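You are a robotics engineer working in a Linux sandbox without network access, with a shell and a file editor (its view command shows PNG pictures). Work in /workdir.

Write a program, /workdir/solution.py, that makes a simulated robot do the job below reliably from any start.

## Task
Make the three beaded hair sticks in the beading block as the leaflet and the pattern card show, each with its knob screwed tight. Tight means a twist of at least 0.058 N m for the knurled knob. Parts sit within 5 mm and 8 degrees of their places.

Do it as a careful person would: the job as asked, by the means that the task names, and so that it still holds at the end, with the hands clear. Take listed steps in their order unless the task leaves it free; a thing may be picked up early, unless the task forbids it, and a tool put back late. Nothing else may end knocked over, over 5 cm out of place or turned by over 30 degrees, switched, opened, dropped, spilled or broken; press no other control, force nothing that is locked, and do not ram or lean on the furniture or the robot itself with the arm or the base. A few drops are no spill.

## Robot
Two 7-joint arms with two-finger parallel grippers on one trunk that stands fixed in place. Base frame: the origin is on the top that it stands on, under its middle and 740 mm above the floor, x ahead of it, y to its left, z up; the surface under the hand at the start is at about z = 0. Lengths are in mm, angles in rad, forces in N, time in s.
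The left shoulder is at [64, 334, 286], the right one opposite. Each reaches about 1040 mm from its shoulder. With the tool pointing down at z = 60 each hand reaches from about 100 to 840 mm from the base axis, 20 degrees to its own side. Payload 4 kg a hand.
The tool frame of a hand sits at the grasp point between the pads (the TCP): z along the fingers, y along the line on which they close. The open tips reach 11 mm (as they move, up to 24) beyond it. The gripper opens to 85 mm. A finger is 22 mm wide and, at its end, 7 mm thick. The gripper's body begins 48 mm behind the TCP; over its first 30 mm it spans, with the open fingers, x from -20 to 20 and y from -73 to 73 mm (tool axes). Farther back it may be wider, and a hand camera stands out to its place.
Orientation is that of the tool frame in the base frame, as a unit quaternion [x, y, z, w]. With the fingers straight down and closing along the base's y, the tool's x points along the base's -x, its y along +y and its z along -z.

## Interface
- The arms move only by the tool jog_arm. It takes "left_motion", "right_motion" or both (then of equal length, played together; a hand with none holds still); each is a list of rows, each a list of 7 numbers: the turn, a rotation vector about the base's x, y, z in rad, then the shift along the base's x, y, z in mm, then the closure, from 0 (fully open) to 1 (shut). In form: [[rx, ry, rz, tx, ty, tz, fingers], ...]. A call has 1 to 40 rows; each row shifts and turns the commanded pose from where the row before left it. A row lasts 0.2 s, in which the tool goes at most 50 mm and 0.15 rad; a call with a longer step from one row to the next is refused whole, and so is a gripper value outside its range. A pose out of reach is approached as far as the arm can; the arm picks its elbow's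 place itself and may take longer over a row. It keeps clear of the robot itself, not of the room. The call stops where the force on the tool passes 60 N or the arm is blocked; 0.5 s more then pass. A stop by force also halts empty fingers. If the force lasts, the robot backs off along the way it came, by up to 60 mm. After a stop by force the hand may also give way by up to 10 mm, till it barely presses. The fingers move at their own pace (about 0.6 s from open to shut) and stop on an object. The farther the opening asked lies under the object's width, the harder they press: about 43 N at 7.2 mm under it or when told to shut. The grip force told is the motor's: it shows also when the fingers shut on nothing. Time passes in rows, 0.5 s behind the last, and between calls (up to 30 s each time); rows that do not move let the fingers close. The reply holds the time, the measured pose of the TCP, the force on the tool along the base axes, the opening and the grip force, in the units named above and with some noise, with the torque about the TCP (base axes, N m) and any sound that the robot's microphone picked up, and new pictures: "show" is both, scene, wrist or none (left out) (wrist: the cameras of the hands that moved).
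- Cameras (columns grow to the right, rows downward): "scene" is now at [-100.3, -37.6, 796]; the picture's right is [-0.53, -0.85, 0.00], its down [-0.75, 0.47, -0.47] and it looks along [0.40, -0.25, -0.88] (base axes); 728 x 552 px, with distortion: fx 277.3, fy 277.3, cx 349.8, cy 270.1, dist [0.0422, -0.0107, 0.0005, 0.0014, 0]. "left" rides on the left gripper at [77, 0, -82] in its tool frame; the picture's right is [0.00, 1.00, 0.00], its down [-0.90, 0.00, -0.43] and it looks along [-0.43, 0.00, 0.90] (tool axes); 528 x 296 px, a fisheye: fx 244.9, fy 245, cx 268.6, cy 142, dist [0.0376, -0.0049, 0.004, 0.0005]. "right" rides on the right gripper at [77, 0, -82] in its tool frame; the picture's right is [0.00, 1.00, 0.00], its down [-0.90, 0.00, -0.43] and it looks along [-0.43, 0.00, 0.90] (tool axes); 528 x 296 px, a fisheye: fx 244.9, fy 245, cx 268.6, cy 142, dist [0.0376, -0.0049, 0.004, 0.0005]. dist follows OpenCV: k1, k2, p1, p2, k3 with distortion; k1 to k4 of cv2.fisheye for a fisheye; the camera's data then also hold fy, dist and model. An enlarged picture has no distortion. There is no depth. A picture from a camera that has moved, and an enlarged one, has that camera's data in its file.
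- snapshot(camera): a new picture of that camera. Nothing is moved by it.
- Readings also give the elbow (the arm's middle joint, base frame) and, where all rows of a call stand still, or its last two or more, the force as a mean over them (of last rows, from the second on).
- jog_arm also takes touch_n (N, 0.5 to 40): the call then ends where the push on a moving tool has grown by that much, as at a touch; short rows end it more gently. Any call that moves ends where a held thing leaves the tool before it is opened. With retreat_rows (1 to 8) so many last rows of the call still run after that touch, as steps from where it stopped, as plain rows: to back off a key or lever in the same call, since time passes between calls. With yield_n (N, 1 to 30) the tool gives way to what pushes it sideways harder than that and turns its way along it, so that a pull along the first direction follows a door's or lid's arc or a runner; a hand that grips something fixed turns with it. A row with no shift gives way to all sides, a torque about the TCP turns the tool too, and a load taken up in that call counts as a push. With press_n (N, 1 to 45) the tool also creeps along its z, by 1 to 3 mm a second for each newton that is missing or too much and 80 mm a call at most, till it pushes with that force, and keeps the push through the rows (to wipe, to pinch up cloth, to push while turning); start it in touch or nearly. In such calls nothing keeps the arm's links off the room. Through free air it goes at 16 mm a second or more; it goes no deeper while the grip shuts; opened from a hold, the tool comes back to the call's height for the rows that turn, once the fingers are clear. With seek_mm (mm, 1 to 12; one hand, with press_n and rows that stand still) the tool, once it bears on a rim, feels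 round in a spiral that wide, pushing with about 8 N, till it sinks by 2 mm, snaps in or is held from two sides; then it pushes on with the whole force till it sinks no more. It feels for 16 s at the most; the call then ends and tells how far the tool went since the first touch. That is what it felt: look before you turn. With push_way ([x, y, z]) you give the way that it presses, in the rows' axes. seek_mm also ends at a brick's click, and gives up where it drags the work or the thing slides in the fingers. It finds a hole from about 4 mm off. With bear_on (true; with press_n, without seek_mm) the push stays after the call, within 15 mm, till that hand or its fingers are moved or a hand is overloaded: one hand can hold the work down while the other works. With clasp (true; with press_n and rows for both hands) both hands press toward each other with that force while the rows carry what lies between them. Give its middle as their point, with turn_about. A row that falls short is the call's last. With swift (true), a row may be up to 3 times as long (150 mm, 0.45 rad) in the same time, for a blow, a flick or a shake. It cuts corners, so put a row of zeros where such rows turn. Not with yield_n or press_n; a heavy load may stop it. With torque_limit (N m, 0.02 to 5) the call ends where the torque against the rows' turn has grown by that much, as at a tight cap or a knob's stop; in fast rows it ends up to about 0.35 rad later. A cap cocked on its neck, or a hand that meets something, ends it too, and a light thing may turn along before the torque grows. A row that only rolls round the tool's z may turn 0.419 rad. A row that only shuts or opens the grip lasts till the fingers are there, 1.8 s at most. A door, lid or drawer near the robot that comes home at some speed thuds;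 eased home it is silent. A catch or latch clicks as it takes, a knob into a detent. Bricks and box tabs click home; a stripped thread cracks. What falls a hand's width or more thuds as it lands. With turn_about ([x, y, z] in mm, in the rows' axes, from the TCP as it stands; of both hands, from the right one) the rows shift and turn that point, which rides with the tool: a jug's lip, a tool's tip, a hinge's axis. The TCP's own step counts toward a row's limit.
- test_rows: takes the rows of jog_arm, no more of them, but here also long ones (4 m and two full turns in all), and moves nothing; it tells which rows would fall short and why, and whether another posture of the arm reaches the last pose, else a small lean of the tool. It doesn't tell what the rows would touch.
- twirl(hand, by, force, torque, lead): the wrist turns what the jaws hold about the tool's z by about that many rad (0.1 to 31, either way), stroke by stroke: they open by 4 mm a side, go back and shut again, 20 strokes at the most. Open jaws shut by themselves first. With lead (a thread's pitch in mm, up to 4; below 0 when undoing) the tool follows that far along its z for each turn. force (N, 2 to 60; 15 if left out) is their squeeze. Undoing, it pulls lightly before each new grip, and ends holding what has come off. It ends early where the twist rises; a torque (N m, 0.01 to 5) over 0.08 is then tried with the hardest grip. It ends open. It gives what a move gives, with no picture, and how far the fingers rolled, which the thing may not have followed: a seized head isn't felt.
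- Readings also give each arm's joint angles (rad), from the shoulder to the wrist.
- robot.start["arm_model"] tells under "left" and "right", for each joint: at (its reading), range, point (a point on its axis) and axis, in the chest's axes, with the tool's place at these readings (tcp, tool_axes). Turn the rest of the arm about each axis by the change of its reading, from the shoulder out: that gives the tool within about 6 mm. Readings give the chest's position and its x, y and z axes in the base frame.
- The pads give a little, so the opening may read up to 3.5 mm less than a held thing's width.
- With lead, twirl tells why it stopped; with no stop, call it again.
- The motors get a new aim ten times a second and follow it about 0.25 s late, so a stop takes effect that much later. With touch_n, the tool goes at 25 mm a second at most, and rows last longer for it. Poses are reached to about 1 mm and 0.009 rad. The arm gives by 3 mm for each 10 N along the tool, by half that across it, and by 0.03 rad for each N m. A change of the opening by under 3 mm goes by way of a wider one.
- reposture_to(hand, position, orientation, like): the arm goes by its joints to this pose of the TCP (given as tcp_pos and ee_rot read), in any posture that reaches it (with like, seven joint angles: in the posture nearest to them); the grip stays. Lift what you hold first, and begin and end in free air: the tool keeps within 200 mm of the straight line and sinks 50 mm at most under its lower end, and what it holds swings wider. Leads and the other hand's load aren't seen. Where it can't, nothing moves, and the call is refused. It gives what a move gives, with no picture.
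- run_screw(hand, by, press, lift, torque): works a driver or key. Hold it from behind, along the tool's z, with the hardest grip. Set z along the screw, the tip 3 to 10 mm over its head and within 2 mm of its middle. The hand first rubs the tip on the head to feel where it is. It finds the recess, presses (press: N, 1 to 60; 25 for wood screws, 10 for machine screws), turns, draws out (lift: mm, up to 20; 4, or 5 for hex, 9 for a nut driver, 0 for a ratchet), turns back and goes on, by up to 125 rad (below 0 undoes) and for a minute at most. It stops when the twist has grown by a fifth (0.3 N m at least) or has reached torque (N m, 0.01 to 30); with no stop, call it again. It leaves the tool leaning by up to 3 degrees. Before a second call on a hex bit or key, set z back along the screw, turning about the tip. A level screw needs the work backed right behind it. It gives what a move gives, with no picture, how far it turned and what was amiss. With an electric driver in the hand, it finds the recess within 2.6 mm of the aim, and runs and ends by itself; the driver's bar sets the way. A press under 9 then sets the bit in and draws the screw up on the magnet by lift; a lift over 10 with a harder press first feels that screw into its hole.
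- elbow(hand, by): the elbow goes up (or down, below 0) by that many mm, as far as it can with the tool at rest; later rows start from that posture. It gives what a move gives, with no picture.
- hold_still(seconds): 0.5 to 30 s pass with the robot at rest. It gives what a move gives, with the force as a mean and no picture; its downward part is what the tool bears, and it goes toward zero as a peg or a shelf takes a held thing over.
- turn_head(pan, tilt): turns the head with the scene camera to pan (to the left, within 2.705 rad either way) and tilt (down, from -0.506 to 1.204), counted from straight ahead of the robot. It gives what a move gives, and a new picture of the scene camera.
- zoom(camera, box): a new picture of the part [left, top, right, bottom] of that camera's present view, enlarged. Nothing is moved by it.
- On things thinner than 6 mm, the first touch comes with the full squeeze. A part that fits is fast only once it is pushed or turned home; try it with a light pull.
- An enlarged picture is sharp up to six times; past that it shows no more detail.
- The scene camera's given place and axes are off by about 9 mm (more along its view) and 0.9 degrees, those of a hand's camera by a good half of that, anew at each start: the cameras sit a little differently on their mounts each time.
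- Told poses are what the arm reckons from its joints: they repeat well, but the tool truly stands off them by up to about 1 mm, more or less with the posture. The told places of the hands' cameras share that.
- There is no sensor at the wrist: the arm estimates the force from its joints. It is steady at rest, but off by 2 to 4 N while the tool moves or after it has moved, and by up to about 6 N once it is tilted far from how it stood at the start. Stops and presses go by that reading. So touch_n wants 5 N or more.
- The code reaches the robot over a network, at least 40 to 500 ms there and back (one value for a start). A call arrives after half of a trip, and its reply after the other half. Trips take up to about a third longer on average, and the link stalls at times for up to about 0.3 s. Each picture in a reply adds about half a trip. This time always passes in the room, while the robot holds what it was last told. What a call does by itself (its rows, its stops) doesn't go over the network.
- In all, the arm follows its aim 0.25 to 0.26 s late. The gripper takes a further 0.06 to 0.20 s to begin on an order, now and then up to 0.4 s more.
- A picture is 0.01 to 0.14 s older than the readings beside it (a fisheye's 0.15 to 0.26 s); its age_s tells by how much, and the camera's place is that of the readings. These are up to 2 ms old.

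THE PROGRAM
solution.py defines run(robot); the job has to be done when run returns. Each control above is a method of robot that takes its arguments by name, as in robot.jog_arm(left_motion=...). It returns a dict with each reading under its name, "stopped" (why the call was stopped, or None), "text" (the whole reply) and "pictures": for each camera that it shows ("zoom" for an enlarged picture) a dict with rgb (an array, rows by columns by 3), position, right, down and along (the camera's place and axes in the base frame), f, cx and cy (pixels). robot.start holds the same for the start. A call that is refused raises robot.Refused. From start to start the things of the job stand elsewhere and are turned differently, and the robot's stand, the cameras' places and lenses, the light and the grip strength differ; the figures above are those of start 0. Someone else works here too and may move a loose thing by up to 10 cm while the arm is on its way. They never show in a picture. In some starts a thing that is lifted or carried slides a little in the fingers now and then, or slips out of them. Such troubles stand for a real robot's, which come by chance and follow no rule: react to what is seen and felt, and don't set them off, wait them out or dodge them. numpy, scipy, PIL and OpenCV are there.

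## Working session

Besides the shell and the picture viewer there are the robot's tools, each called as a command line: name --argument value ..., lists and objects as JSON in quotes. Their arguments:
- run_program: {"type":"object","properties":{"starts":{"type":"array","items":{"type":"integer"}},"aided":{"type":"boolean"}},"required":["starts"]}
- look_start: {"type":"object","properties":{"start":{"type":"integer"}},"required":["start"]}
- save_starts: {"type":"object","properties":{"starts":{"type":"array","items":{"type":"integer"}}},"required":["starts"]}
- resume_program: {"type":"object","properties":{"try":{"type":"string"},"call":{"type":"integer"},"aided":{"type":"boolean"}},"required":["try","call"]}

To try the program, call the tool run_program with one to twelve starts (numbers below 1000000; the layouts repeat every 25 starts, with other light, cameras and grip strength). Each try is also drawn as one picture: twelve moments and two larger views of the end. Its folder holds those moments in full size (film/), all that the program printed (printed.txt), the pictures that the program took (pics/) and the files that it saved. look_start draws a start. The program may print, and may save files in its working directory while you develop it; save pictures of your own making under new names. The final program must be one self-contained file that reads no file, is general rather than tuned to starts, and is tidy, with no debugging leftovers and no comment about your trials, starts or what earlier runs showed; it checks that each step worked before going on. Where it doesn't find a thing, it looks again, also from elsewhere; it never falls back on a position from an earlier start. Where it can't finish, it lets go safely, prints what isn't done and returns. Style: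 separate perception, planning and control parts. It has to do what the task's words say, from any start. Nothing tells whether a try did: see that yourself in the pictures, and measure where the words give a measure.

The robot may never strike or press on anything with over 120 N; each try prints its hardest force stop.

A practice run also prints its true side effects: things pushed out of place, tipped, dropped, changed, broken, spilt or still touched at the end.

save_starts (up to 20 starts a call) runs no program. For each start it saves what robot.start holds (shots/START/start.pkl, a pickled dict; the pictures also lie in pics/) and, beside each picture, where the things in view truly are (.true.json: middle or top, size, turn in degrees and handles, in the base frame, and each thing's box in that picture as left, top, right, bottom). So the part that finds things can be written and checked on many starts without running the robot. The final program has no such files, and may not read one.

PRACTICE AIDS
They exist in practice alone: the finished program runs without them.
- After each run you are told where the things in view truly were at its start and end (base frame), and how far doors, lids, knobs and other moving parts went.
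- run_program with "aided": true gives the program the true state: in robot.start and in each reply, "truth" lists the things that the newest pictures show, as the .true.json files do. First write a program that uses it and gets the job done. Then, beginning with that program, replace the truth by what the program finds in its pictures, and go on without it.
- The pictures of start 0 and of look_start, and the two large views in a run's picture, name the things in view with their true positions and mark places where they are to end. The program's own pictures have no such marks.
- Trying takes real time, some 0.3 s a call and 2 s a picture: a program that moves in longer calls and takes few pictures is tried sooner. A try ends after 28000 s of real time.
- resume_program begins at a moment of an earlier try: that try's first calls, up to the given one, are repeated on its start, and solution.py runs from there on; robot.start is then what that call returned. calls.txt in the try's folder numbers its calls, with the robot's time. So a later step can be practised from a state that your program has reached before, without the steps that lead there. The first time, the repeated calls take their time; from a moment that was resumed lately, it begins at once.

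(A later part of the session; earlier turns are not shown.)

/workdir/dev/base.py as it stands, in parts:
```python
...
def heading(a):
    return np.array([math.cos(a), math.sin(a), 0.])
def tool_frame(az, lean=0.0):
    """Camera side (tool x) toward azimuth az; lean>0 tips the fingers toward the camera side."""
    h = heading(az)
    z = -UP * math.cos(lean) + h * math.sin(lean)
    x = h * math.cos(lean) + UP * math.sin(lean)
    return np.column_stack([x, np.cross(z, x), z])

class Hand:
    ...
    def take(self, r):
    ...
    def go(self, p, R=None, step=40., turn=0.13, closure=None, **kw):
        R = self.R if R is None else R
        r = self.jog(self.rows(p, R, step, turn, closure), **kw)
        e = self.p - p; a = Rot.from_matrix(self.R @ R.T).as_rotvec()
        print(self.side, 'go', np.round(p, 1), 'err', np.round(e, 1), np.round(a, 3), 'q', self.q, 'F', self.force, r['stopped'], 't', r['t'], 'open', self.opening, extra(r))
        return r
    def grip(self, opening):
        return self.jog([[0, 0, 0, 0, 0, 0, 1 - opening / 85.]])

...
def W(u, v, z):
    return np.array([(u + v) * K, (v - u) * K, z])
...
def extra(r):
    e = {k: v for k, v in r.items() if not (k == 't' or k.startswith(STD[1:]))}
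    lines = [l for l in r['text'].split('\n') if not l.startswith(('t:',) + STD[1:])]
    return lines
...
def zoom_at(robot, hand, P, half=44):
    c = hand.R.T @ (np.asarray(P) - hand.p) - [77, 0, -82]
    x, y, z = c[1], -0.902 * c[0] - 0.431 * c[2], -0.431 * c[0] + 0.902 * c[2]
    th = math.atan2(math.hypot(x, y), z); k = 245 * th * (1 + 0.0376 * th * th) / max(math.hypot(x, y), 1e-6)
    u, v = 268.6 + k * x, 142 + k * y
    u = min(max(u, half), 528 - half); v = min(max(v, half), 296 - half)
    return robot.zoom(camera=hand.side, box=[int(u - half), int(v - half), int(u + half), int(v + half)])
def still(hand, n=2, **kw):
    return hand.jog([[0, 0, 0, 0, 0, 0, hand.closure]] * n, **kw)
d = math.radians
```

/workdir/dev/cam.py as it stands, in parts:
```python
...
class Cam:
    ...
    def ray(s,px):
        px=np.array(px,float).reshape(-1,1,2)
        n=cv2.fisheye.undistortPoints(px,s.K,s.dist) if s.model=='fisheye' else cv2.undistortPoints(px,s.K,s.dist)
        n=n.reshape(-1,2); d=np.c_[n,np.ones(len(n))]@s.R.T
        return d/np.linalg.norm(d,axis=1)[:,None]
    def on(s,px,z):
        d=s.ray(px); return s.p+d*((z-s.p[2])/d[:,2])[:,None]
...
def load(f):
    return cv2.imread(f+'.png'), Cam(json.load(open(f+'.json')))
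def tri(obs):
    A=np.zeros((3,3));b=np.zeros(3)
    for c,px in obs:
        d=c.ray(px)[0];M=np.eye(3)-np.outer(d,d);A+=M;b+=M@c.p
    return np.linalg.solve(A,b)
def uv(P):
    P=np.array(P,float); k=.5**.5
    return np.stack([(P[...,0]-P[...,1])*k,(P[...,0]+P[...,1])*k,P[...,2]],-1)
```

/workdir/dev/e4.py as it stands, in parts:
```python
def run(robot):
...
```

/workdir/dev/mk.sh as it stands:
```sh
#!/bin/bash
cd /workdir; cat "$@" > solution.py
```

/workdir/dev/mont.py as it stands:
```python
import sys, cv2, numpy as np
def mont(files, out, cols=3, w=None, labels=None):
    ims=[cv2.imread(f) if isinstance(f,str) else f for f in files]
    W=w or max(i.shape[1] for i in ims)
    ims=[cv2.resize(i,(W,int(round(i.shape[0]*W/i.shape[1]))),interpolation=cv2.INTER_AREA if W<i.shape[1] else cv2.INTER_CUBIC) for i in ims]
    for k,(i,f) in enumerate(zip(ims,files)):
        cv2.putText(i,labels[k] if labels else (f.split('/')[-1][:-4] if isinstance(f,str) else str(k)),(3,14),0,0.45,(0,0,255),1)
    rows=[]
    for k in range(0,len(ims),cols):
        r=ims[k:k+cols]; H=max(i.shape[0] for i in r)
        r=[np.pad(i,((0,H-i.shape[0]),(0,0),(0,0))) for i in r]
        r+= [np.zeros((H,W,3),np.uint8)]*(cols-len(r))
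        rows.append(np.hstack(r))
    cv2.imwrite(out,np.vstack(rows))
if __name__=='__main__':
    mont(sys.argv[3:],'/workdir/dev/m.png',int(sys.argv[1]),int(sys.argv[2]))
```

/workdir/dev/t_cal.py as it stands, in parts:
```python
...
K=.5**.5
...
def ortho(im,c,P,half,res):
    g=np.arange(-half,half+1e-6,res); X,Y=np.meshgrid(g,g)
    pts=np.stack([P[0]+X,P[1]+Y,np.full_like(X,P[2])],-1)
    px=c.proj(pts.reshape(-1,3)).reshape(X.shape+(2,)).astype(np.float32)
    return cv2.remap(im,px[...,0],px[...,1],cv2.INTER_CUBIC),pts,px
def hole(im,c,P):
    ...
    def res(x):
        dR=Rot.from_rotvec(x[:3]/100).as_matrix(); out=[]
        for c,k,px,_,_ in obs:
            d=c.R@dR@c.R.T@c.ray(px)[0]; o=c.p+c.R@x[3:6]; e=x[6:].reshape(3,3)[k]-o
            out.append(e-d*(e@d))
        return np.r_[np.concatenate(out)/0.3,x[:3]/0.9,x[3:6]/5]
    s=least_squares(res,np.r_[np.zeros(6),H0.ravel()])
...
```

```bash
cd /workdir; sed -i 's|return np.r_\[np.concatenate(out)/0.3,x\[:3\]/0.9,x\[3:6\]/5\]|return np.r_[np.concatenate(out)/0.3,x[:2]/0.9,x[3:6]/5,(x[8::3].mean()-50)/.05]|' dev/t_cal.py; python3 dev/t_cal.py | grep -v "^  "; python3 - <<'EOF'
import sys; sys.path.insert(0,'/workdir/dev')
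from cam import *
from scipy.spatial.transform import Rotation as Rot
import subprocess,re
np.set_printoptions(precision=2,suppress=True)
o=subprocess.run(['python3','dev/t_cal.py'],capture_output=True,text=True).stdout
x=np.array([float(t) for t in re.search(r'right \[(.*?)\]',o).group(1).split()])
print(o[:1500])
def C(n):
    c=load('runs/007_start0/pics/'+n)[1]
    c.p=c.p+c.R@x[3:]; c.R=c.R@Rot.from_rotvec(x[:3]/100).as_matrix(); return c
k=528/390
obs=[(C('071_zoom'),[215*k,235.5*k],[501,-459,14]),(C('076_zoom'),[(612-390)*k,260*k],[501,-459,14]),(C('096_zoom'),[(996.5-780)*k,(622-390)*k],[547,-474,14]),(C('101_zoom'),[(1392.5-1170)*k,(644-390)*k],[547,-474,14])]
for c,px,P in obs: print(c.on(px,14),P)
print(tri([o[:2] for o in obs[:2]]),tri([o[:2] for o in obs[2:]]))
c=C('083_zoom'); print('tip',c.on([(1371-1170)*k,143*k],173),'hole',c.on([(1389-1170)*k,321*k],219.6-25.5+14))
EOF
```

```text
right [ 2.47 -0.69  1.13 -1.37  2.52  1.72] sd [0.24 0.18 0.27 0.38 0.46 0.67 0.34 0.28 0.25]
[[354.56 -38.71  48.89]
 [430.69 -39.79  50.14]
 [506.26 -40.92  51.01]]
left [-0.37 -0.17  0.14  1.21  1.37 -5.14] sd [0.82 0.56 0.29 1.2  1.57 0.9  0.54 0.44 1.59]
[[354.88 -39.93  47.22]
 [431.5  -39.95  51.07]
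 [506.38 -39.81  51.73]]
right [ 2.47 -0.69  1.13 -1.37  2.52  1.72] sd [0.24 0.18 0.27 0.38 0.46 0.67 0.34 0.28 0.25]
[[354.56 -38.71  48.89]
 [430.69 -39.79  50.14]
 [506.26 -40.92  51.01]]
   003_right 0 7.91 [ 0.24 -0.65 -0.41]
   003_right 1 8.08 [ 0.14 -0.02  0.04]
   003_right 2 8.08 [ 0.42 -0.04  0.26]
   006_right 0 7.82 [-0.68  0.05 -0.09]
   006_right 1 8.05 [-0.14  0.65  0.23]
   006_right 2 7.89 [0.46 0.76 0.49]
   008_right 0 7.78 [-0.04  0.37  0.35]
   008_right 1 7.91 [ 0.18 -0.06 -0.08]
   008_right 2 7.95 [ 0.01 -0.37 -0.09]
   011_right 0 7.59 [-0.36  0.12  0.39]
   011_right 1 7.95 [-0.02 -0.42 -0.08]
   011_right 2 8.11 [ 0.25 -0.29 -0.02]
   013_right 0 7.91 [ 0.44  0.13 -0.24]
   013_right 1 8.04 [-0.05  0.14 -0.01]
   013_right 2 7.96 [-0.56  0.3  -0.16]
   016_right 0 7.94 [ 0.2   0.03 -0.09]
   016_right 1 8.1 [-0.07  0.02  0.01]
   016_right 2 8.05 [-0.35  0.03 -0.04]
   018_right 0 7.91 [ 0.2  -0.05 -0.11]
   018_right 1 7.93 [-0.12 -0.11  0.03]
   018_right 2 8.12 [-0.49  0.05 -0.05]
   042_right 1 8.29 [ 0.08 -0.2  -0.35]
   042_right 2 7.89 [ 0.26 -0.42 -0.59]
left [-0.37 -0.17  0.14  1.21  1.37 -5.14] sd [0.82 0.56 0.29 1.2  1.57 0.9  0.54 0.44 1.59]
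[[354.88 -39.93  47.22]
 [431.5  -39.95  51.07]
 [506.38 -39.81  51.73]]
   /029_left 0 7.75 [0.06 0.14 0.01]
   /031_left 0 7.35 [ 0.19 -0.1  -0.1 ]
   /031_left 1 7.76 [-0.11 -0.21  0.  ]
   /031_left 2 7.63 [-0.02 -0.14  0.03]
   /034_left 0 7.4 [-0.25 -0.04  0.03]
   /034_left 1 7.63 [0.08 0.01 0.01]
   /034_left 2 7.7
[[ 499.53 -459.62   14.  ]] [501, -459, 14]
[[ 497.98 -459.2    14.  ]] [501, -459, 14]
[[ 546.78 -475.48   14.  ]] [547, -474, 14]
[[ 546.33 -477.56   14.  ]] [547, -474, 14]
[ 502.29 -460.04   19.26] [ 548.55 -471.97   21.36]
tip [[ 324.84 -385.34  173.  ]] hole [[ 324.6  -388.36  208.1 ]]
```

```bash
cd /workdir; cat > dev/e5.py <<'EOF'
def run(robot):
    R = Hand(robot, 'right')
    R.go(W(600, -60, 300), tool_frame(d(270)))
    R.go(W(560, -60, 250), tool_frame(d(360)))
    def shot(u, v, z, az, lean):
        R.go(W(u, v, z), tool_frame(d(az), d(lean)))
        still(R, 2)
        robot.snapshot(camera='right')
    for u, v, z in ((470, -40, 150), (430, -40, 150), (510, -40, 150), (470, 0, 150), (470, -80, 150), (470, -40, 110), (470, -40, 210)):
        shot(u, v, z, 405, 0)
    shot(470, -40, 150, 405, -25); shot(500, -40, 150, 405, 15)
    R.go(W(500, -40, 150), tool_frame(d(405)))
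    for u, v, z in ((440, -40, 150), (440, -40, 110), (440, -40, 210)):
        shot(u, v, z, 315, 0)
    shot(470, -40, 150, 315, -30)
    for u, v, z in ((470, -40, 150), (430, -40, 150), (470, -40, 110), (470, -40, 210)):
        shot(u, v, z, 235, 0)
    shot(470, -40, 150, 235, -25)
    R.go(W(500, -40, 250), tool_frame(d(315)))
    R.go([501, -459, 100], tool_frame(d(349)), closure=1 - 30 / 85)
    F = tool_frame(d(349))
    for off in ((0, 0, 100), (0, 0, 75), (0, 25, 75), (0, -25, 75), (25, 0, 75), (-25, 0, 75), (0, 0, 50), (0, 0, 30)):
        R.go(np.array([501, -459, 0]) + F @ [off[0], off[1], -off[2]], F); still(R, 2)
        zoom_at(robot, R, [501, -459, 10])
    r = R.go([501, -459, 15], F, step=1, touch_n=5); still(R, 3); print(R.p, R.force)
EOF
dev/mk.sh dev/base.py dev/e5.py
```

```text
(no output)
```

run_program --starts '[0]'

```text
start 0: the program ran to its end; ended at 81 s after 85 calls; force stops 0; side effects: none; picture: runs/008_start0/film.png
truly, at the start (base frame, mm): hair stick middle [29.0, -210.0, 20.0], turned 45.0 degrees; cube bead middle [311.0, -245.0, 7.0], turned -130.0 degrees; disc bead middle [169.0, -393.0, 5.0], turned -77.0 degrees; barrel bead middle [288.0, -425.0, 7.0], turned -44.0 degrees; hexagon bead middle [364.0, -455.0, 8.0], turned -155.0 degrees; hair stick middle [63.0, -176.0, 20.0], turned 45.0 degrees; barrel bead middle [195.0, -552.0, 7.0], turned 27.0 degrees; hexagon bead middle [535.0, -750.0, 6.0], turned -71.0 degrees; cube bead middle [501.0, -459.0, 7.0], turned -56.0 degrees; disc bead middle [129.0, -284.0, 5.0], turned 165.0 degrees; hair stick middle [97.0, -142.0, 20.0], turned 45.0 degrees; disc bead middle [402.0, -446.0, 13.0], turned 44.0 degrees; cube bead middle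 [547.0, -474.0, 7.0], turned 110.0 degrees; hexagon bead middle [198.0, -482.0, 6.0], turned 57.0 degrees; barrel bead middle [630.0, -677.0, 7.0], turned -158.0 degrees; knurled knob middle [170.0, -514.0, 8.0], turned -144.0 degrees
truly, at the end (base frame, mm): hair stick middle [29.0, -210.0, 20.0], turned 45.0 degrees; cube bead middle [311.0, -245.0, 7.0], turned -130.0 degrees; disc bead middle [169.0, -393.0, 5.0], turned -77.0 degrees; barrel bead middle [288.0, -425.0, 7.0], turned -44.0 degrees; hexagon bead middle [364.0, -455.0, 8.0], turned -155.0 degrees; hair stick middle [63.0, -176.0, 20.0], turned 45.0 degrees; barrel bead middle [195.0, -552.0, 7.0], turned 27.0 degrees; hexagon bead middle [535.0, -750.0, 6.0], turned -71.0 degrees; cube bead middle [501.0, -459.0, 7.0], turned -56.0 degrees; disc bead middle [129.0, -284.0, 5.0], turned 165.0 degrees; hair stick middle [97.0, -142.0, 20.0], turned 45.0 degrees; disc bead middle [402.0, -446.0, 13.0], turned 44.0 degrees; cube bead middle [547.0, -474.0, 7.0], turned 110.0 degrees; hexagon bead middle [198.0, -482.0, 6.0], turned 57.0 degrees; barrel bead middle [630.0, -677.0, 7.0], turned -158.0 degrees; knurled knob middle [170.0, -514.0, 8.0], turned -144.0 degrees
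[ 0.134  0.229  0.311  2.419 -0.138  0.51  -1.897] F [-0.6  1.6  2.1] None t 49.1 open 85.1 []
right go [ 304.1 -360.6  210. ] err [0.4 0.4 0.4] [ 0.001 -0.002  0.003] q [ 0.209 -0.028  0.332  2.232  0.009  0.934 -2.059] F [-1.6 -0.4  1.2] None t 51.6 open 85.1 []
right go [ 304.1 -360.6  150. ] err [ 0.1  0.  -1.1] [-0.002 -0.001 -0.   ] q [-0.152  0.152  0.611  2.491 -0.794  0.768 -0.77 ] F [ 0.8 -0.9  0.4] None t 54.7 open 85.1 []
right go [ 325.3 -381.8  250. ] err [ 0.1 -0.3  0.5] [-0.006  0.     0.008] q [ 0.157 -0.03   0.342  2.082  0.017  1.087 -0.604] F [-0.7  2.8  0.7] None t 58.8 open 85.1 []
right go [ 501 -459  100] err [ 0.2 -0.4 -0.3] [ 0.001  0.008 -0.006] q [-0.152  0.607  0.202  1.758 -0.161  0.799  0.234] F [-0.5  1.7 -0.3] None t 61.0 open 29.7 []
right go [ 501. -459.  100.] err [-0.1 -0.4 -0.2] [ 0.003 -0.008  0.002] q [-0.161  0.6    0.195  1.772 -0.164  0.78   0.25 ] F [-0.2  1.6  0.6] None t 61.8 open 29.7 []
right go [ 501. -459.   75.] err [-0.6  0.6 -0.3] [0.001 0.006 0.002] q [-0.161  0.651  0.188  1.78  -0.171  0.733  0.25 ] F [ 0.  -0.1  1.9] None t 63.7 open 29.7 []
right go [ 496.2 -483.5   75. ] err [-0.3  0.1 -0.1] [-0.002 -0.004 -0.006] q [-0.215  0.651  0.187  1.78  -0.169  0.724  0.293] F [-0.9  0.5  0.1] None t 65.6 open 29.7 []
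right go [ 505.8 -434.5   75. ] err [-0.1 -0.5  0.4] [-0.002  0.004 -0.   ] q [-0.106  0.646  0.19   1.787 -0.169  0.728  0.194] F [-1.   0.2  0.6] None t 67.7 open 29.7 []
right go [ 525.5 -463.8   75. ] err [ 0.4 -0.4 -0.1] [-0.    -0.004  0.002] q [-0.162  0.688  0.185  1.698 -0.169  0.768  0.237] F [-0.8  0.2  1.8] None t 69.7 open 29.7 []
right go [ 476.5 -454.2   75. ] err [-0.4  0.5 -0.1] [0.002 0.002 0.002] q [-0.169  0.609  0.18   1.871 -0.166  0.677  0.255] F [-0.8  0.8  0.5] None t 71.8 open 29.7 []
right go [ 501. -459.   50.] err [0.4 0.2 0.3] [-0.002  0.     0.002] q [-0.171  0.695  0.171  1.801 -0.176  0.66   0.251] F [0.4 0.1 0.2] None t 73.7 open 29.7 []
right go [ 501. -459.   30.] err [-0.8 -0.6  0.3] [-0.002 -0.002 -0.   ] q [-0.182  0.731  0.161  1.815 -0.185  0.606  0.262] F [0.2 1.4 2.4] None t 75.6 open 29.7 []
right go [ 501 -459   15] err [-0.4 -0.7  8.7] [-0.    -0.002  0.002] q [-0.187  0.745  0.155  1.817 -0.188  0.592  0.265] F [-0.5  0.9  1.5] stopped in row 10 (right hand): the force on the tool changed by as much as was asked; the commanded pose now lies on the row's line, as far along as the tool got t 79.4 open 29.7 []
[ 500.6 -459.7   23.7] [-0.5  0.9  1.2]
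```

```bash
cd /workdir; cat > dev/t_cal2.py <<'EOF'
exec(open('dev/t_cal.py').read().split("H0=")[0])
import copy
H0=np.array([W(u,-40,52) for u in (355,430,505)])
obs=[]
files=sorted(glob.glob('runs/008_start0/pics/*_right.png'))[1:]
for f in files:
    im,c=load(f[:-4])
    for k in range(3):
        h=hole(im,c,H0[k])
        if h is not None: obs.append((c,k,h[0],f[-13:-10],h[1]))
def mod(c,x):
    c=copy.deepcopy(c); c.p=c.p+c.R@x[3:6]; c.R=c.R@Rot.from_rotvec(x[:3]/100).as_matrix()
    c.K[0,0]*=1+x[6]/100; c.K[1,1]*=1+x[6]/100; c.dist=c.dist+[x[7]/100,0,0,0]; return c
for free in (1e-3,3):
    def res(x):
        out=[]
        for c,k,px,_,_ in obs:
            c=mod(c,x); d=c.ray(px)[0]; e=x[8:].reshape(3,3)[k]-c.p
            out.append(((e-d*(e@d))@c.R)[:2])
        return np.r_[np.concatenate(out)/0.2,x[:3]/0.9,x[3:6]/5,x[6:8]/free]
    s=least_squares(res,np.r_[np.zeros(8),H0.ravel()])
    cov=np.linalg.inv(s.jac.T@s.jac)
    print(s.x[:8],'sd',np.sqrt(np.diag(cov))[:8],'rms',np.sqrt(np.mean(s.fun[:-8]**2))*.2); print(uv(s.x[8:].reshape(3,3)))
    last=None
    for o,r in zip(obs,s.fun[:-8].reshape(-1,2)*.2):
        print(('\n  '+o[3] if o[3]!=last else ''),o[1],r,end=''); last=o[3]
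    print()
    zo=[]
    for f in sorted(glob.glob('runs/008_start0/pics/*_zoom.png')):
        im,c=load(f[:-4]); c=mod(c,s.x*np.r_[np.ones(7),0,np.ones(9)]) if False else mod2(c,s.x) if False else c
        c.p=c.p+c.R@s.x[3:6]; c.R=c.R@Rot.from_rotvec(s.x[:3]/100).as_matrix()
        o,pts,px=ortho(im,c,[500,-459,14],12,.08); zo.append(o)
    cv2.imwrite('dev/m.png',np.vstack([np.hstack(zo[:4]),np.hstack(zo[4:8])]))
EOF
python3 dev/t_cal2.py
```

```text
[-0.26 -0.46 -0.32 -1.7  -2.33  3.49  0.    0.  ] sd [0.09 0.08 0.09 0.17 0.23 0.21 0.   0.  ] rms 0.10551023240714351
[[355.74 -40.4   50.76]
 [430.68 -40.26  50.68]
 [505.62 -40.13  50.78]]

  006 0 [-0.13  0.08] 1 [-0.14  0.09] 2 [-0.16  0.09]
  010 0 [-0.02  0.04] 1 [-0.08  0.  ] 2 [-0.14 -0.07]
  013 0 [-0.04 -0.12] 1 [-0.12 -0.12] 2 [-0.07 -0.1 ]
  016 0 [-0.05 -0.1 ] 1 [0.01 0.01] 2 [0.05 0.05]
  020 0 [-0.03 -0.13] 1 [ 0.04 -0.15] 2 [ 0.04 -0.11]
  023 0 [0.18 0.09] 1 [0.19 0.07] 2 [0.15 0.1 ]
  027 0 [ 0.1  -0.11] 1 [ 0.13 -0.16] 2 [ 0.06 -0.12]
  030 0 [-0.08  0.11] 1 [-0.15  0.06] 2 [-0.09  0.06]
  034 0 [-0.05  0.02] 1 [ 0.07 -0.03] 2 [ 0.12 -0.03]
  039 0 [-0.02  0.  ] 1 [-0.   -0.05] 2 [-0.03 -0.03]
  042 0 [0.2  0.19] 1 [0.2  0.21] 2 [0.16 0.12]
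  045 0 [ 0.07 -0.03] 1 [ 0.   -0.02] 2 [0.05 0.11]
  049 0 [-0.01  0.01] 1 [0.09 0.02]
  053 0 [-0.17 -0.09] 1 [-0.17 -0.05] 2 [-0.21  0.01]
  056 0 [0.02 0.04] 1 [-0.03 -0.01] 2 [-0.    0.01]
  059 0 [-0.13 -0.12] 1 [-0.03 -0.06] 2 [-0.03 -0.06]
  063 0 [0.05 0.22] 1 [0.14 0.18] 2 [0.24 0.16]
  066 0 [-0.04 -0.09] 1 [-0.09 -0.08] 2 [-0.22 -0.1 ]
[-0.25 -0.47 -0.31 -1.69 -2.32  3.26  0.09  0.12] sd [0.1  0.08 0.09 0.17 0.24 0.73 0.37 0.38] rms 0.10523128722294393
[[355.77 -40.39  50.75]
 [430.67 -40.26  50.67]
 [505.63 -40.13  50.76]]

  006 0 [-0.12  0.08] 1 [-0.14  0.09] 2 [-0.16  0.09]
  010 0 [0.01 0.05] 1 [-0.09  0.  ] 2 [-0.14 -0.08]
  013 0 [-0.08 -0.12] 1 [-0.12 -0.12] 2 [-0.06 -0.1 ]
  016 0 [-0.05 -0.09] 1 [0.01 0.  ] 2 [0.06 0.04]
  020 0 [-0.03 -0.14] 1 [ 0.04 -0.14] 2 [ 0.04 -0.1 ]
  023 0 [0.18 0.09] 1 [0.2  0.06] 2 [0.14 0.1 ]
  027 0 [ 0.1  -0.11] 1 [ 0.13 -0.15] 2 [ 0.07 -0.11]
  030 0 [-0.08  0.09] 1 [-0.15  0.07] 2 [-0.1   0.06]
  034 0 [-0.08  0.03] 1 [ 0.07 -0.03] 2 [ 0.13 -0.03]
  039 0 [-0.02 -0.01] 1 [-0.01 -0.04] 2 [-0.04 -0.02]
  042 0 [0.2  0.18] 1 [0.19 0.2 ] 2 [0.15 0.14]
  045 0 [ 0.07 -0.04] 1 [ 0. -0.] 2 [0.05 0.1 ]
  049 0 [-0.01  0.01] 1 [0.09 0.02]
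  053 0 [-0.16 -0.08] 1 [-0.17 -0.05] 2 [-0.21  0.01]
  056 0 [-0.01  0.04] 1 [-0.03 -0.01] 2 [-0.    0.01]
  059 0 [-0.12 -0.11] 1 [-0.04 -0.07] 2 [-0.02 -0.07]
  063 0 [0.06 0.22] 1 [0.15 0.18] 2 [0.23 0.16]
  066 0 [-0.04 -0.11] 1 [-0.1  -0.07] 2 [-0.22 -0.09]
```

```bash
cd /workdir; cat > dev/e6.py <<'EOF'
import time
CAL = np.array([-0.26, -0.46, -0.32, -1.7, -2.33, 3.49])
def on(pic, px, z):
    Rc = np.column_stack([pic['right'], pic['down'], pic['along']])
    p = pic['position'] + Rc @ CAL[3:]; Rc = Rc @ Rot.from_rotvec(CAL[:3] / 100).as_matrix()
    dd = Rc @ [(px[0] + .5 - pic['cx']) / pic['f'], (px[1] + .5 - pic['cy']) / pic['f'], 1]
    return p + dd * (z - p[2]) / dd[2]
def find_tip(pic, h):
    hsv = cv2.cvtColor(cv2.GaussianBlur(pic['rgb'], (0, 0), 1), cv2.COLOR_RGB2HSV)
    m = ((hsv[..., 0] > 14) & (hsv[..., 0] < 28) & (hsv[..., 1] > 100)).astype(np.uint8)
    m[235:] = 0
    n, lab, st, cen = cv2.connectedComponentsWithStats(m)
    i = 1 + np.argmax(st[1:, 4]); ys, xs = np.nonzero(lab == i)
    y = ys.max(); x = xs[(ys > y - 25) & (ys < y - 12)].mean()
    return on(pic, (x, y + .5), 173) + h * 1.3
def run(robot):
    R = Hand(robot, 'right')
    tip = np.array([326.6, -385.0, 173.])
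    def fetch(p, az, w, z0=0):
        F = tool_frame(d(az))
        R.go([R.p[0], R.p[1], 240])
        R.go([p[0], p[1], 240], F, closure=1 - (w + 10) / 85)
        R.go([p[0], p[1], 75], F); time.sleep(.4)
        zoom_at(robot, R, p)
        R.go([p[0], p[1], 26 + z0], F, step=10, touch_n=8)
        r = R.grip(0); print('grip', r['right_opening'], r['right_grasp_force'], R.p, R.force)
        off = R.R.T @ (np.array([p[0], p[1], z0]) - R.p); off[1] = 0
        R.go([p[0], p[1], 240], F)
        return off
    def thread(off, zend, az=45):
        nonlocal tip
        F = tool_frame(d(az))
        for dx in (0, 1.3, -1.3):
            R.go([*tip[:2], 220], F); time.sleep(.5)
            pic = zoom_at(robot, R, R.p + [0, 0, -30])['pictures']['zoom']
            tip = find_tip(pic, heading(d(az))); print('tip', tip, 'dx', dx)
            t = tip - F @ (off + [dx, 0, 0])
            R.go(t + [0, 0, 3], F)
            r = R.go([*t[:2], zend], F, step=2, touch_n=6)
            r = still(R, show='wrist'); print(R.p, R.force, [(t['name'], t['centre'], t['tilt'], t['yaw'], t['foot_top_z']) for t in r['truth'] if t['centre'][2] > 50])
            if R.p[2] < t[2] - 1.5 or zend > 190: return t
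    def drop():
        r = R.grip(R.opening + 10); print(extra(r))
        R.go([R.p[0], R.p[1], 240])
        r = still(R, show='wrist'); print([(t['name'], t['centre'], t['tilt'], t['yaw'], t['foot_top_z']) for t in r['truth'] if t['centre'][2] > 50])
    thread(fetch([501, -459, 7], -56 + 45, 14), 142); drop()
    thread(fetch([547, -474, 7], 110 - 45, 14), 156); drop()
    thread(fetch([535, -750, 6], -71 + 90, 16), 170); drop()
    thread(fetch([402, -446, 13], -45, 19, 8), 182); drop()
    off = fetch([353, -659, 8], 0, 14)
    thread(off, 191)
    zoom_at(robot, R, R.p + [0, 0, -20])
EOF
cat > dev/e6b.py <<'EOF'
_run = run
def run(robot):
    L = Hand(robot, 'left')
    L.closure = 1 - 30 / 85
    L.go(W(400, -40, 200), tool_frame(d(315), d(80)))
    L.take(robot.elbow(hand='left', by=200))
    L.go(W(200, -40, 330), tool_frame(d(315), d(10)))
    L.go(W(0, 150, 380), tool_frame(d(315), d(0)))
    _run(robot)
EOF
dev/mk.sh dev/base.py dev/e6.py dev/e6b.py
```

```text
(no output)
```

resume_program --try "runs/006_start0" --call 52 --aided true

```text
start 0: the program ran to its end; ended at 166 s after 77 calls; force stops 0; side effects: sticks knob is still touched; picture: runs/009_start0/film.png
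truly, at the start (base frame, mm): hair stick middle [29.0, -210.0, 20.0], turned 45.0 degrees; cube bead middle [311.0, -245.0, 7.0], turned -130.0 degrees; disc bead middle [169.0, -393.0, 5.0], turned -77.0 degrees; barrel bead middle [288.0, -425.0, 7.0], turned -44.0 degrees; hexagon bead middle [364.0, -455.0, 8.0], turned -155.0 degrees; hair stick middle [63.0, -176.0, 20.0], turned 45.0 degrees; barrel bead middle [195.0, -552.0, 7.0], turned 27.0 degrees; hexagon bead middle [535.0, -750.0, 6.0], turned -71.0 degrees; cube bead middle [501.0, -459.0, 7.0], turned -56.0 degrees; disc bead middle [129.0, -284.0, 5.0], turned 165.0 degrees; hair stick middle [97.0, -142.0, 20.0], turned 45.0 degrees; disc bead middle [402.0, -446.0, 13.0], turned 44.0 degrees; cube bead middle [547.0, -474.0, 7.0], turned 110.0 degrees; hexagon bead middle [198.0, -482.0, 6.0], turned 57.0 degrees; barrel bead middle [630.0, -677.0, 7.0], turned -158.0 degrees; knurled knob middle [170.0, -514.0, 8.0], turned -144.0 degrees
truly, at the end (base frame, mm): hair stick middle [29.0, -210.0, 20.0], turned 45.0 degrees; cube bead middle [311.0, -245.0, 7.0], turned -130.0 degrees; disc bead middle [169.0, -393.0, 5.0], turned -77.0 degrees; barrel bead middle [288.0, -425.0, 7.0], turned -44.0 degrees; hexagon bead middle [364.0, -455.0, 8.0], turned -155.0 degrees; hair stick middle [63.0, -176.0, 20.0], turned 45.0 degrees; barrel bead middle [195.0, -552.0, 7.0], turned 27.0 degrees; hexagon bead middle [324.0, -386.0, 151.0], turned -44.0 degrees; cube bead middle [325.0, -386.0, 124.0], turned 1.0 degrees; disc bead middle [129.0, -284.0, 5.0], turned 165.0 degrees; hair stick middle [327.0, -386.0, 89.0], turned -18.0 degrees; disc bead middle [324.0, -386.0, 161.0], turned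 134.0 degrees; cube bead middle [324.0, -386.0, 138.0], turned 90.0 degrees; hexagon bead middle [198.0, -482.0, 6.0], turned 57.0 degrees; barrel bead middle [630.0, -677.0, 7.0], turned -158.0 degrees; knurled knob middle [170.0, -514.0, 8.0], turned -144.0 degrees
16.0, 131.0]), ('hair stick', [327.0, -386.0, 89.0], 2, -18.0, [5.0, 173.0]), ('disc bead', [325.0, -386.0, 161.0], 0, 134.0, [157.0, 166.0]), ('cube bead', [325.0, -386.0, 138.0], 1, 90.0, [131.0, 145.0])]
[]
right go [ 324.5 -386.   240. ] err [-0.3  0.   0.3] [ 0.    -0.    -0.002] q [-0.536 -0.002 -0.321  2.094  0.002  1.044  0.998] F [ 0.2  0.1 -2. ] None t 147.2 open 28.8 []
[('hexagon bead', [324.0, -386.0, 151.0], 2, -44.0, [145.0, 157.0]), ('cube bead', [325.0, -386.0, 124.0], 2, 1.0, [117.0, 131.0]), ('hair stick', [327.0, -386.0, 89.0], 2, -18.0, [5.0, 173.0]), ('disc bead', [324.0, -386.0, 161.0], 2, 134.0, [156.0, 166.0]), ('cube bead', [324.0, -386.0, 138.0], 2, 90.0, [131.0, 145.0])]
right go [ 324.3 -386.   240. ] err [0.  0.  0.3] [0. 0. 0.] q [-0.536  0.    -0.321  2.094  0.002  1.044  0.998] F [ 0.4  0.1 -2. ] None t 149.1 open 28.8 []
right go [ 353 -659  240] err [ 0.  -0.4 -0.4] [ 0.002  0.004 -0.004] q [-0.885  0.379 -0.054  1.613  0.023  1.155  0.822] F [-0.9  0.7 -1.3] None t 151.3 open 24.0 []
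right go [ 353 -659   75] err [-0.3  0.7  0.4] [ 0.    -0.002 -0.002] q [-0.874  0.616 -0.04   1.848  0.033  0.679  0.813] F [ 1.  -0.1 -0.5] None t 153.1 open 24.0 []
right go [ 353 -659   26] err [ 0.2  0.1 -0.2] [ 0.002 -0.002 -0.002] q [-0.869  0.717 -0.033  1.874  0.038  0.55   0.808] F [-0.8  0.7  1.2] None t 156.3 open 24.0 []
grip 13.6 43.5 [ 353.1 -658.9   25.9] [-1.   0.5  0.8]
right go [ 353 -659  240] err [0.4 0.5 0.5] [0.    0.002 0.006] q [-0.878  0.375 -0.049  1.613  0.021  1.154  0.833] F [0.3 1.  1. ] None t 159.5 open 13.6 []
right go [ 324.4 -386.5  220. ] err [0.2 0.1 0.1] [-0.006 -0.002 -0.004] q [-0.559  0.035 -0.358  2.136  0.021  0.969  0.972] F [-1.  -1.7  0.6] None t 161.5 open 13.6 []
tip [ 335.263 -377.956  173.   ] dx 0
right go [ 335.4 -377.8  201.9] err [ 0.8  0.4 -0.5] [0.01  0.002 0.003] q [-0.529  0.099 -0.372  2.145  0.035  0.909  0.927] F [-0.4  0.8  0.7] None t 162.9 open 13.6 []
right go [ 335.4 -377.8  191. ] err [ 0.2 -0.7  1.1] [-0.002 -0.001  0.003] q [-0.518  0.112 -0.372  2.169  0.056  0.867  0.901] F [-0.1  0.4  1.3] None t 164.7 open 13.6 []
[ 335.6 -378.5  192.2] [0.1 0.2 1.2] [('hexagon bead', [324.0, -386.0, 151.0], 2, -44.0, [145.0, 157.0]), ('cube bead', [325.0, -386.0, 124.0], 2, 1.0, [117.0, 131.0]), ('hair stick', [327.0, -386.0, 89.0], 2, -18.0, [5.0, 173.0]), ('disc bead', [324.0, -386.0, 161.0], 2, 134.0, [157.0, 166.0]), ('cube bead', [324.0, -386.0, 138.0], 2, 90.0, [131.0, 145.0])]
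```

```bash
cd /workdir/runs/009_start0; grep -v "^right go\|^left go" printed.txt | cut -c1-420; grep "stopped" printed.txt | cut -c1-150; tail -3 calls.txt;  cd pics;  python3 /workdir/dev/mont.py 4 350 $(ls *zoom.png | tail -8)
```

```text
grip 14.1 42.9 [ 500.8 -458.3   26.9] [-0.6  1.9  0.5]
tip [ 325.903 -384.592  173.   ] dx 0
[ 326.4 -385.6  143.8] [-1.   1.1  2.4] [('cube bead', [327.0, -385.0, 124.0], 0, 0.0, [117.0, 131.0]), ('hair stick', [327.0, -385.0, 89.0], 1, -18.0, [5.0, 173.0])]
[]
[('cube bead', [327.0, -385.0, 124.0], 1, 0.0, [117.0, 131.0]), ('hair stick', [328.0, -386.0, 89.0], 1, -18.0, [5.0, 173.0])]
grip 14.1 42.9 [ 546.8 -474.1   26.2] [-0.4  0.7  0.9]
tip [ 326.473 -386.234  173.   ] dx 0
[ 326.6 -386.5  157.3] [-0.2  0.3  3.1] [('cube bead', [327.0, -385.0, 124.0], 1, 0.0, [117.0, 131.0]), ('hair stick', [328.0, -386.0, 89.0], 1, -18.0, [5.0, 173.0]), ('cube bead', [327.0, -386.0, 138.0], 1, 90.0, [131.0, 145.0])]
[]
[('cube bead', [326.0, -385.0, 124.0], 2, 0.0, [117.0, 131.0]), ('hair stick', [327.0, -385.0, 89.0], 2, -18.0, [5.0, 173.0]), ('cube bead', [325.0, -385.0, 138.0], 2, 90.0, [131.0, 145.0])]
grip 15.6 42.5 [ 535.2 -749.2   26. ] [0.5 1.7 2.9]
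tip [ 325.365 -385.484  173.   ] dx 0
[ 326.7 -384.9  170.9] [0.2 2.  2.1] [('hexagon bead', [326.0, -386.0, 151.0], 0, -45.0, [145.0, 157.0]), ('cube bead', [326.0, -385.0, 124.0], 1, 1.0, [117.0, 131.0]), ('hair stick', [327.0, -386.0, 89.0], 2, -18.0, [5.0, 173.0]), ('cube bead', [325.0, -385.0, 138.0], 0, 90.0, [131.0, 145.0])]
[]
[('hexagon bead', [325.0, -386.0, 151.0], 2, -44.0, [145.0, 157.0]), ('cube bead', [325.0, -385.0, 124.0], 2, 1.0, [117.0, 131.0]), ('hair stick', [327.0, -385.0, 89.0], 2, -18.0, [5.0, 173.0]), ('cube bead', [325.0, -385.0, 138.0], 2, 90.0, [131.0, 145.0])]
grip 18.7 42.6 [ 402.3 -445.8   34. ] [0.2 0.9 0. ]
tip [ 324.401 -386.52   173.   ] dx 0
[ 324.8 -386.   182.9] [ 0.3 -0.1  3.4] [('hexagon bead', [325.0, -387.0, 151.0], 0, -44.0, [145.0, 157.0]), ('cube bead', [325.0, -386.0, 124.0], 2, 1.0, [116.0, 131.0]), ('hair stick', [327.0, -386.0, 89.0], 2, -18.0, [5.0, 173.0]), ('disc bead', [325.0, -386.0, 161.0], 0, 134.0, [157.0, 166.0]), ('cube bead', [325.0, -386.0, 138.0], 1, 90.0, [131.0, 145.0])]
[]
[('hexagon bead', [324.0, -386.0, 151.0], 2, -44.0, [145.0, 157.0]), ('cube bead', [325.0, -386.0, 124.0], 2, 1.0, [117.0, 131.0]), ('hair stick', [327.0, -386.0, 89.0], 2, -18.0, [5.0, 173.0]), ('disc bead', [324.0, -386.0, 161.0], 2, 134.0, [156.0, 166.0]), ('cube bead', [324.0, -386.0, 138.0], 2, 90.0, [131.0, 145.0])]
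grip 13.6 43.5 [ 353.1 -658.9   25.9] [-1.   0.5  0.8]
tip [ 335.263 -377.956  173.   ] dx 0
[ 335.6 -378.5  192.2] [0.1 0.2 1.2] [('hexagon bead', [324.0, -386.0, 151.0], 2, -44.0, [145.0, 157.0]), ('cube bead', [325.0, -386.0, 124.0], 2, 1.0, [117.0, 131.0]), ('hair stick', [327.0, -386.0, 89.0], 2, -18.0, [5.0, 173.0]), ('disc bead', [324.0, -386.0, 161.0], 2, 134.0, [157.0, 166.0]), ('cube bead', [324.0, -386.0, 138.0], 2, 90.0, [131.0, 145.0])]
right go [ 325.6 -384.9  142. ] err [ 0.8 -0.7  1.8] [ 0.003 -0.001  0.   ] q [-0.529  0.206 -0.365  2.276  0.112  0.677  0.869] F [-1.1  1.2  2.8] st
127 164.7 s jog_arm
128 165.7 s jog_arm
129 165.9 s zoom
```

View /workdir/dev/m.png

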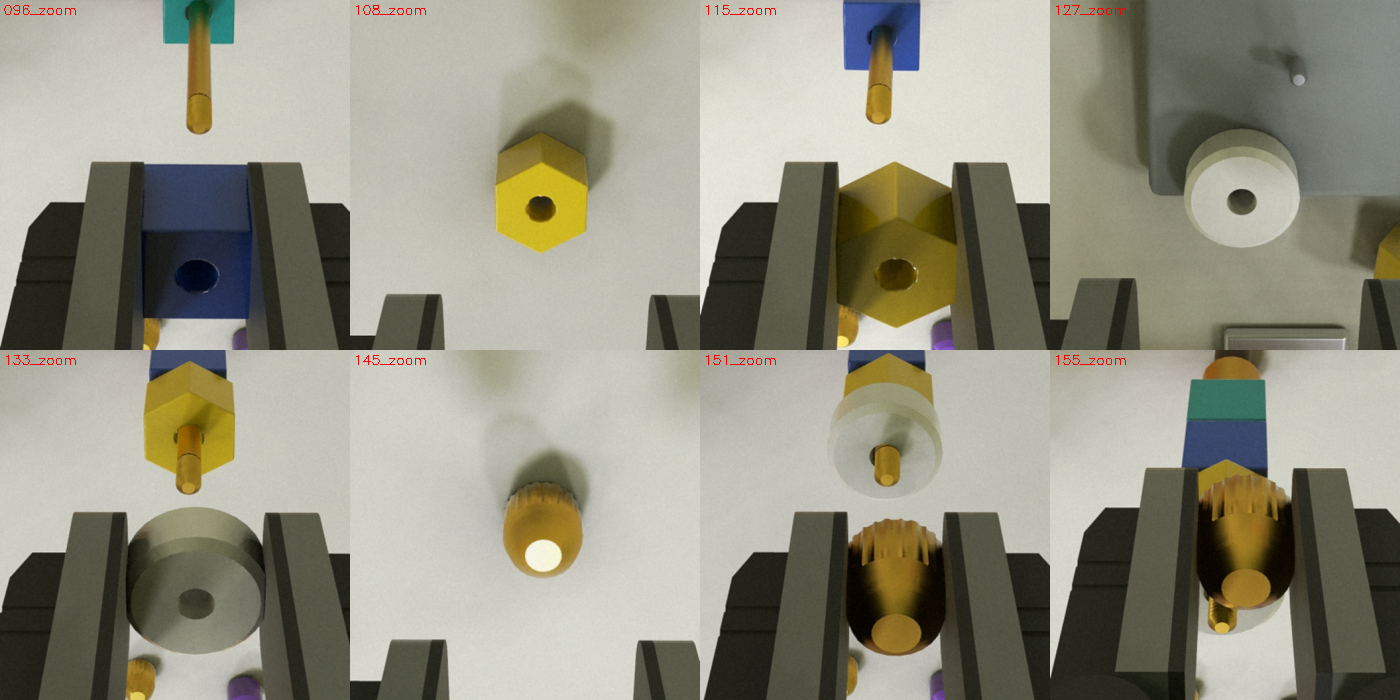

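```bash
cd /workdir
grep -n "" runs/009_start0/calls.txt | tail -9; cat > dev/e7.py <<'EOF'
import time
def run(robot):
    R = Hand(robot, 'right'); R.closure = 1.0
    F = tool_frame(d(45))
    def show(r): print('   ', [(t['name'][:4], t['centre'], t['tilt'], t['yaw'], t['foot_top_z']) for t in r.get('truth', []) if t['centre'][2] > 50])
    R.go([324.0, -386.4, 203], F); time.sleep(.5)
    R.go([324.0, -386.4, 188], F, step=1, touch_n=5)
    r = still(R, 3); print(R.p, R.force); show(zoom_at(robot, R, R.p + [0, 0, -20]))
    for k in range(3):
        r = R.take(robot.twirl(hand='right', by=12, force=20, torque=0.07, lead=0.7))
        print(extra(r), R.p, R.force, r['right_moment'], R.opening, r['t'], r['stopped'])
        show(zoom_at(robot, R, R.p + [0, 0, -20], 60))
    R.go([R.p[0], R.p[1], 240])
    show(still(R, show='wrist'))
EOF
dev/mk.sh dev/base.py dev/e7.py
```

```text
121:121 156.3 s jog_arm
122:122 157.5 s jog_arm
123:123 159.5 s jog_arm
124:124 161.5 s jog_arm
125:125 162.1 s zoom
126:126 162.9 s jog_arm
127:127 164.7 s jog_arm
128:128 165.7 s jog_arm
129:129 165.9 s zoom
```

resume_program --try "runs/009_start0" --call 125 --aided true

```text
start 0: the program ran to its end; ended at 331 s after 12 calls; force stops 0; side effects: none; picture: runs/010_start0/film.png
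truly, at the start (base frame, mm): hair stick middle [29.0, -210.0, 20.0], turned 45.0 degrees; cube bead middle [311.0, -245.0, 7.0], turned -130.0 degrees; disc bead middle [169.0, -393.0, 5.0], turned -77.0 degrees; barrel bead middle [288.0, -425.0, 7.0], turned -44.0 degrees; hexagon bead middle [364.0, -455.0, 8.0], turned -155.0 degrees; hair stick middle [63.0, -176.0, 20.0], turned 45.0 degrees; barrel bead middle [195.0, -552.0, 7.0], turned 27.0 degrees; hexagon bead middle [535.0, -750.0, 6.0], turned -71.0 degrees; cube bead middle [501.0, -459.0, 7.0], turned -56.0 degrees; disc bead middle [129.0, -284.0, 5.0], turned 165.0 degrees; hair stick middle [97.0, -142.0, 20.0], turned 45.0 degrees; disc bead middle [402.0, -446.0, 13.0], turned 44.0 degrees; cube bead middle [547.0, -474.0, 7.0], turned 110.0 degrees; hexagon bead middle [198.0, -482.0, 6.0], turned 57.0 degrees; barrel bead middle [630.0, -677.0, 7.0], turned -158.0 degrees; knurled knob middle [170.0, -514.0, 8.0], turned -144.0 degrees
truly, at the end (base frame, mm): hair stick middle [29.0, -210.0, 20.0], turned 45.0 degrees; cube bead middle [311.0, -245.0, 7.0], turned -130.0 degrees; disc bead middle [169.0, -393.0, 5.0], turned -77.0 degrees; barrel bead middle [288.0, -425.0, 7.0], turned -44.0 degrees; hexagon bead middle [364.0, -455.0, 8.0], turned -155.0 degrees; hair stick middle [63.0, -176.0, 20.0], turned 45.0 degrees; barrel bead middle [195.0, -552.0, 7.0], turned 27.0 degrees; hexagon bead middle [325.0, -388.0, 151.0], turned 85.0 degrees; cube bead middle [326.0, -387.0, 124.0], turned 130.0 degrees; disc bead middle [129.0, -284.0, 5.0], turned 165.0 degrees; hair stick middle [327.0, -386.0, 89.0], turned 111.0 degrees; disc bead middle [325.0, -388.0, 161.0], turned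 -95.0 degrees; cube bead middle [326.0, -387.0, 138.0], turned -140.0 degrees; hexagon bead middle [198.0, -482.0, 6.0], turned 57.0 degrees; knurled knob middle [170.0, -514.0, 8.0], turned -144.0 degrees; knurled knob middle [325.0, -388.0, 177.0], turned 117.0 degrees
on the tool changed by as much as was asked; the commanded pose now lies on the row's line, as far along as the tool got t 166.4 open 13.6 []
[ 324.1 -386.2  196. ] [ 1.5 -1.4  1.7]
    [('hexa', [326.0, -386.0, 151.0], 2, -44.0, [145.0, 157.0]), ('cube', [326.0, -385.0, 124.0], 2, 1.0, [117.0, 131.0]), ('hair', [327.0, -385.0, 89.0], 2, -18.0, [5.0, 173.0]), ('disc', [325.0, -385.0, 161.0], 2, 135.0, [157.0, 166.0]), ('cube', [326.0, -386.0, 138.0], 2, 91.0, [131.0, 145.0]), ('knur', [325.0, -386.0, 177.0], 1, 5.0, [170.0, 185.0])]
['fingers rolled: 12.008', 'strokes: 5'] [ 325.5 -385.6  195.3] [ 0.4  0.6 -0.2] [0.03, 0.15, 0.04] 21.1 215.3 None
    [('hexa', [326.0, -384.0, 151.0], 1, 1.0, [145.0, 157.0]), ('cube', [327.0, -384.0, 124.0], 1, 46.0, [117.0, 131.0]), ('hair', [328.0, -385.0, 89.0], 1, 28.0, [5.0, 173.0]), ('disc', [326.0, -384.0, 162.0], 1, -179.0, [157.0, 166.0]), ('cube', [326.0, -384.0, 138.0], 1, 136.0, [131.0, 145.0]), ('knur', [326.0, -384.0, 177.0], 1, 41.0, [170.0, 185.0])]
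['fingers rolled: 12.008', 'strokes: 5'] [ 325.6 -386.7  195.3] [2.4 2.2 1.7] [-0.17, 0.41, 0.18] 21.1 272.2 None
    [('hexa', [325.0, -384.0, 151.0], 2, 48.0, [145.0, 157.0]), ('cube', [325.0, -385.0, 124.0], 2, 93.0, [117.0, 131.0]), ('hair', [327.0, -385.0, 89.0], 2, 75.0, [5.0, 173.0]), ('disc', [324.0, -384.0, 161.0], 2, -132.0, [157.0, 166.0]), ('cube', [325.0, -385.0, 138.0], 2, -177.0, [131.0, 145.0]), ('knur', [324.0, -384.0, 177.0], 2, 81.0, [170.0, 185.0])]
['fingers rolled: 12.008', 'strokes: 6'] [ 326.2 -387.7  195. ] [ 0.8 -1.5  1.2] [0.35, 0.28, 0.24] 20.9 328.8 None
    [('hexa', [327.0, -387.0, 151.0], 1, 86.0, [145.0, 157.0]), ('cube', [327.0, -387.0, 124.0], 1, 131.0, [117.0, 131.0]), ('hair', [328.0, -386.0, 89.0], 1, 113.0, [5.0, 173.0]), ('disc', [327.0, -387.0, 162.0], 1, -94.0, [157.0, 166.0]), ('cube', [327.0, -387.0, 138.0], 1, -139.0, [131.0, 145.0]), ('knur', [327.0, -387.0, 177.0], 1, 118.0, [170.0, 185.0])]
right go [ 326.2 -387.7  240. ] err [ 0.3  0.3 -0.1] [-0.001 -0.002 -0.   ] q [-0.126  0.009  0.103  2.084 -0.012  1.063 -0.421] F [-1.3  1.3 -0.4] None t 329.9 open 0.0 []
    [('hexa', [325.0, -388.0, 151.0], 2, 85.0, [145.0, 157.0]), ('cube', [326.0, -387.0, 124.0], 2, 130.0, [117.0, 131.0]), ('hair', [327.0, -386.0, 89.0], 2, 111.0, [5.0, 173.0]), ('disc', [325.0, -388.0, 161.0], 2, -95.0, [157.0, 166.0]), ('cube', [326.0, -387.0, 138.0], 2, -140.0, [131.0, 145.0]), ('knur', [325.0, -388.0, 177.0], 2, 117.0, [170.0, 185.0])]
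```

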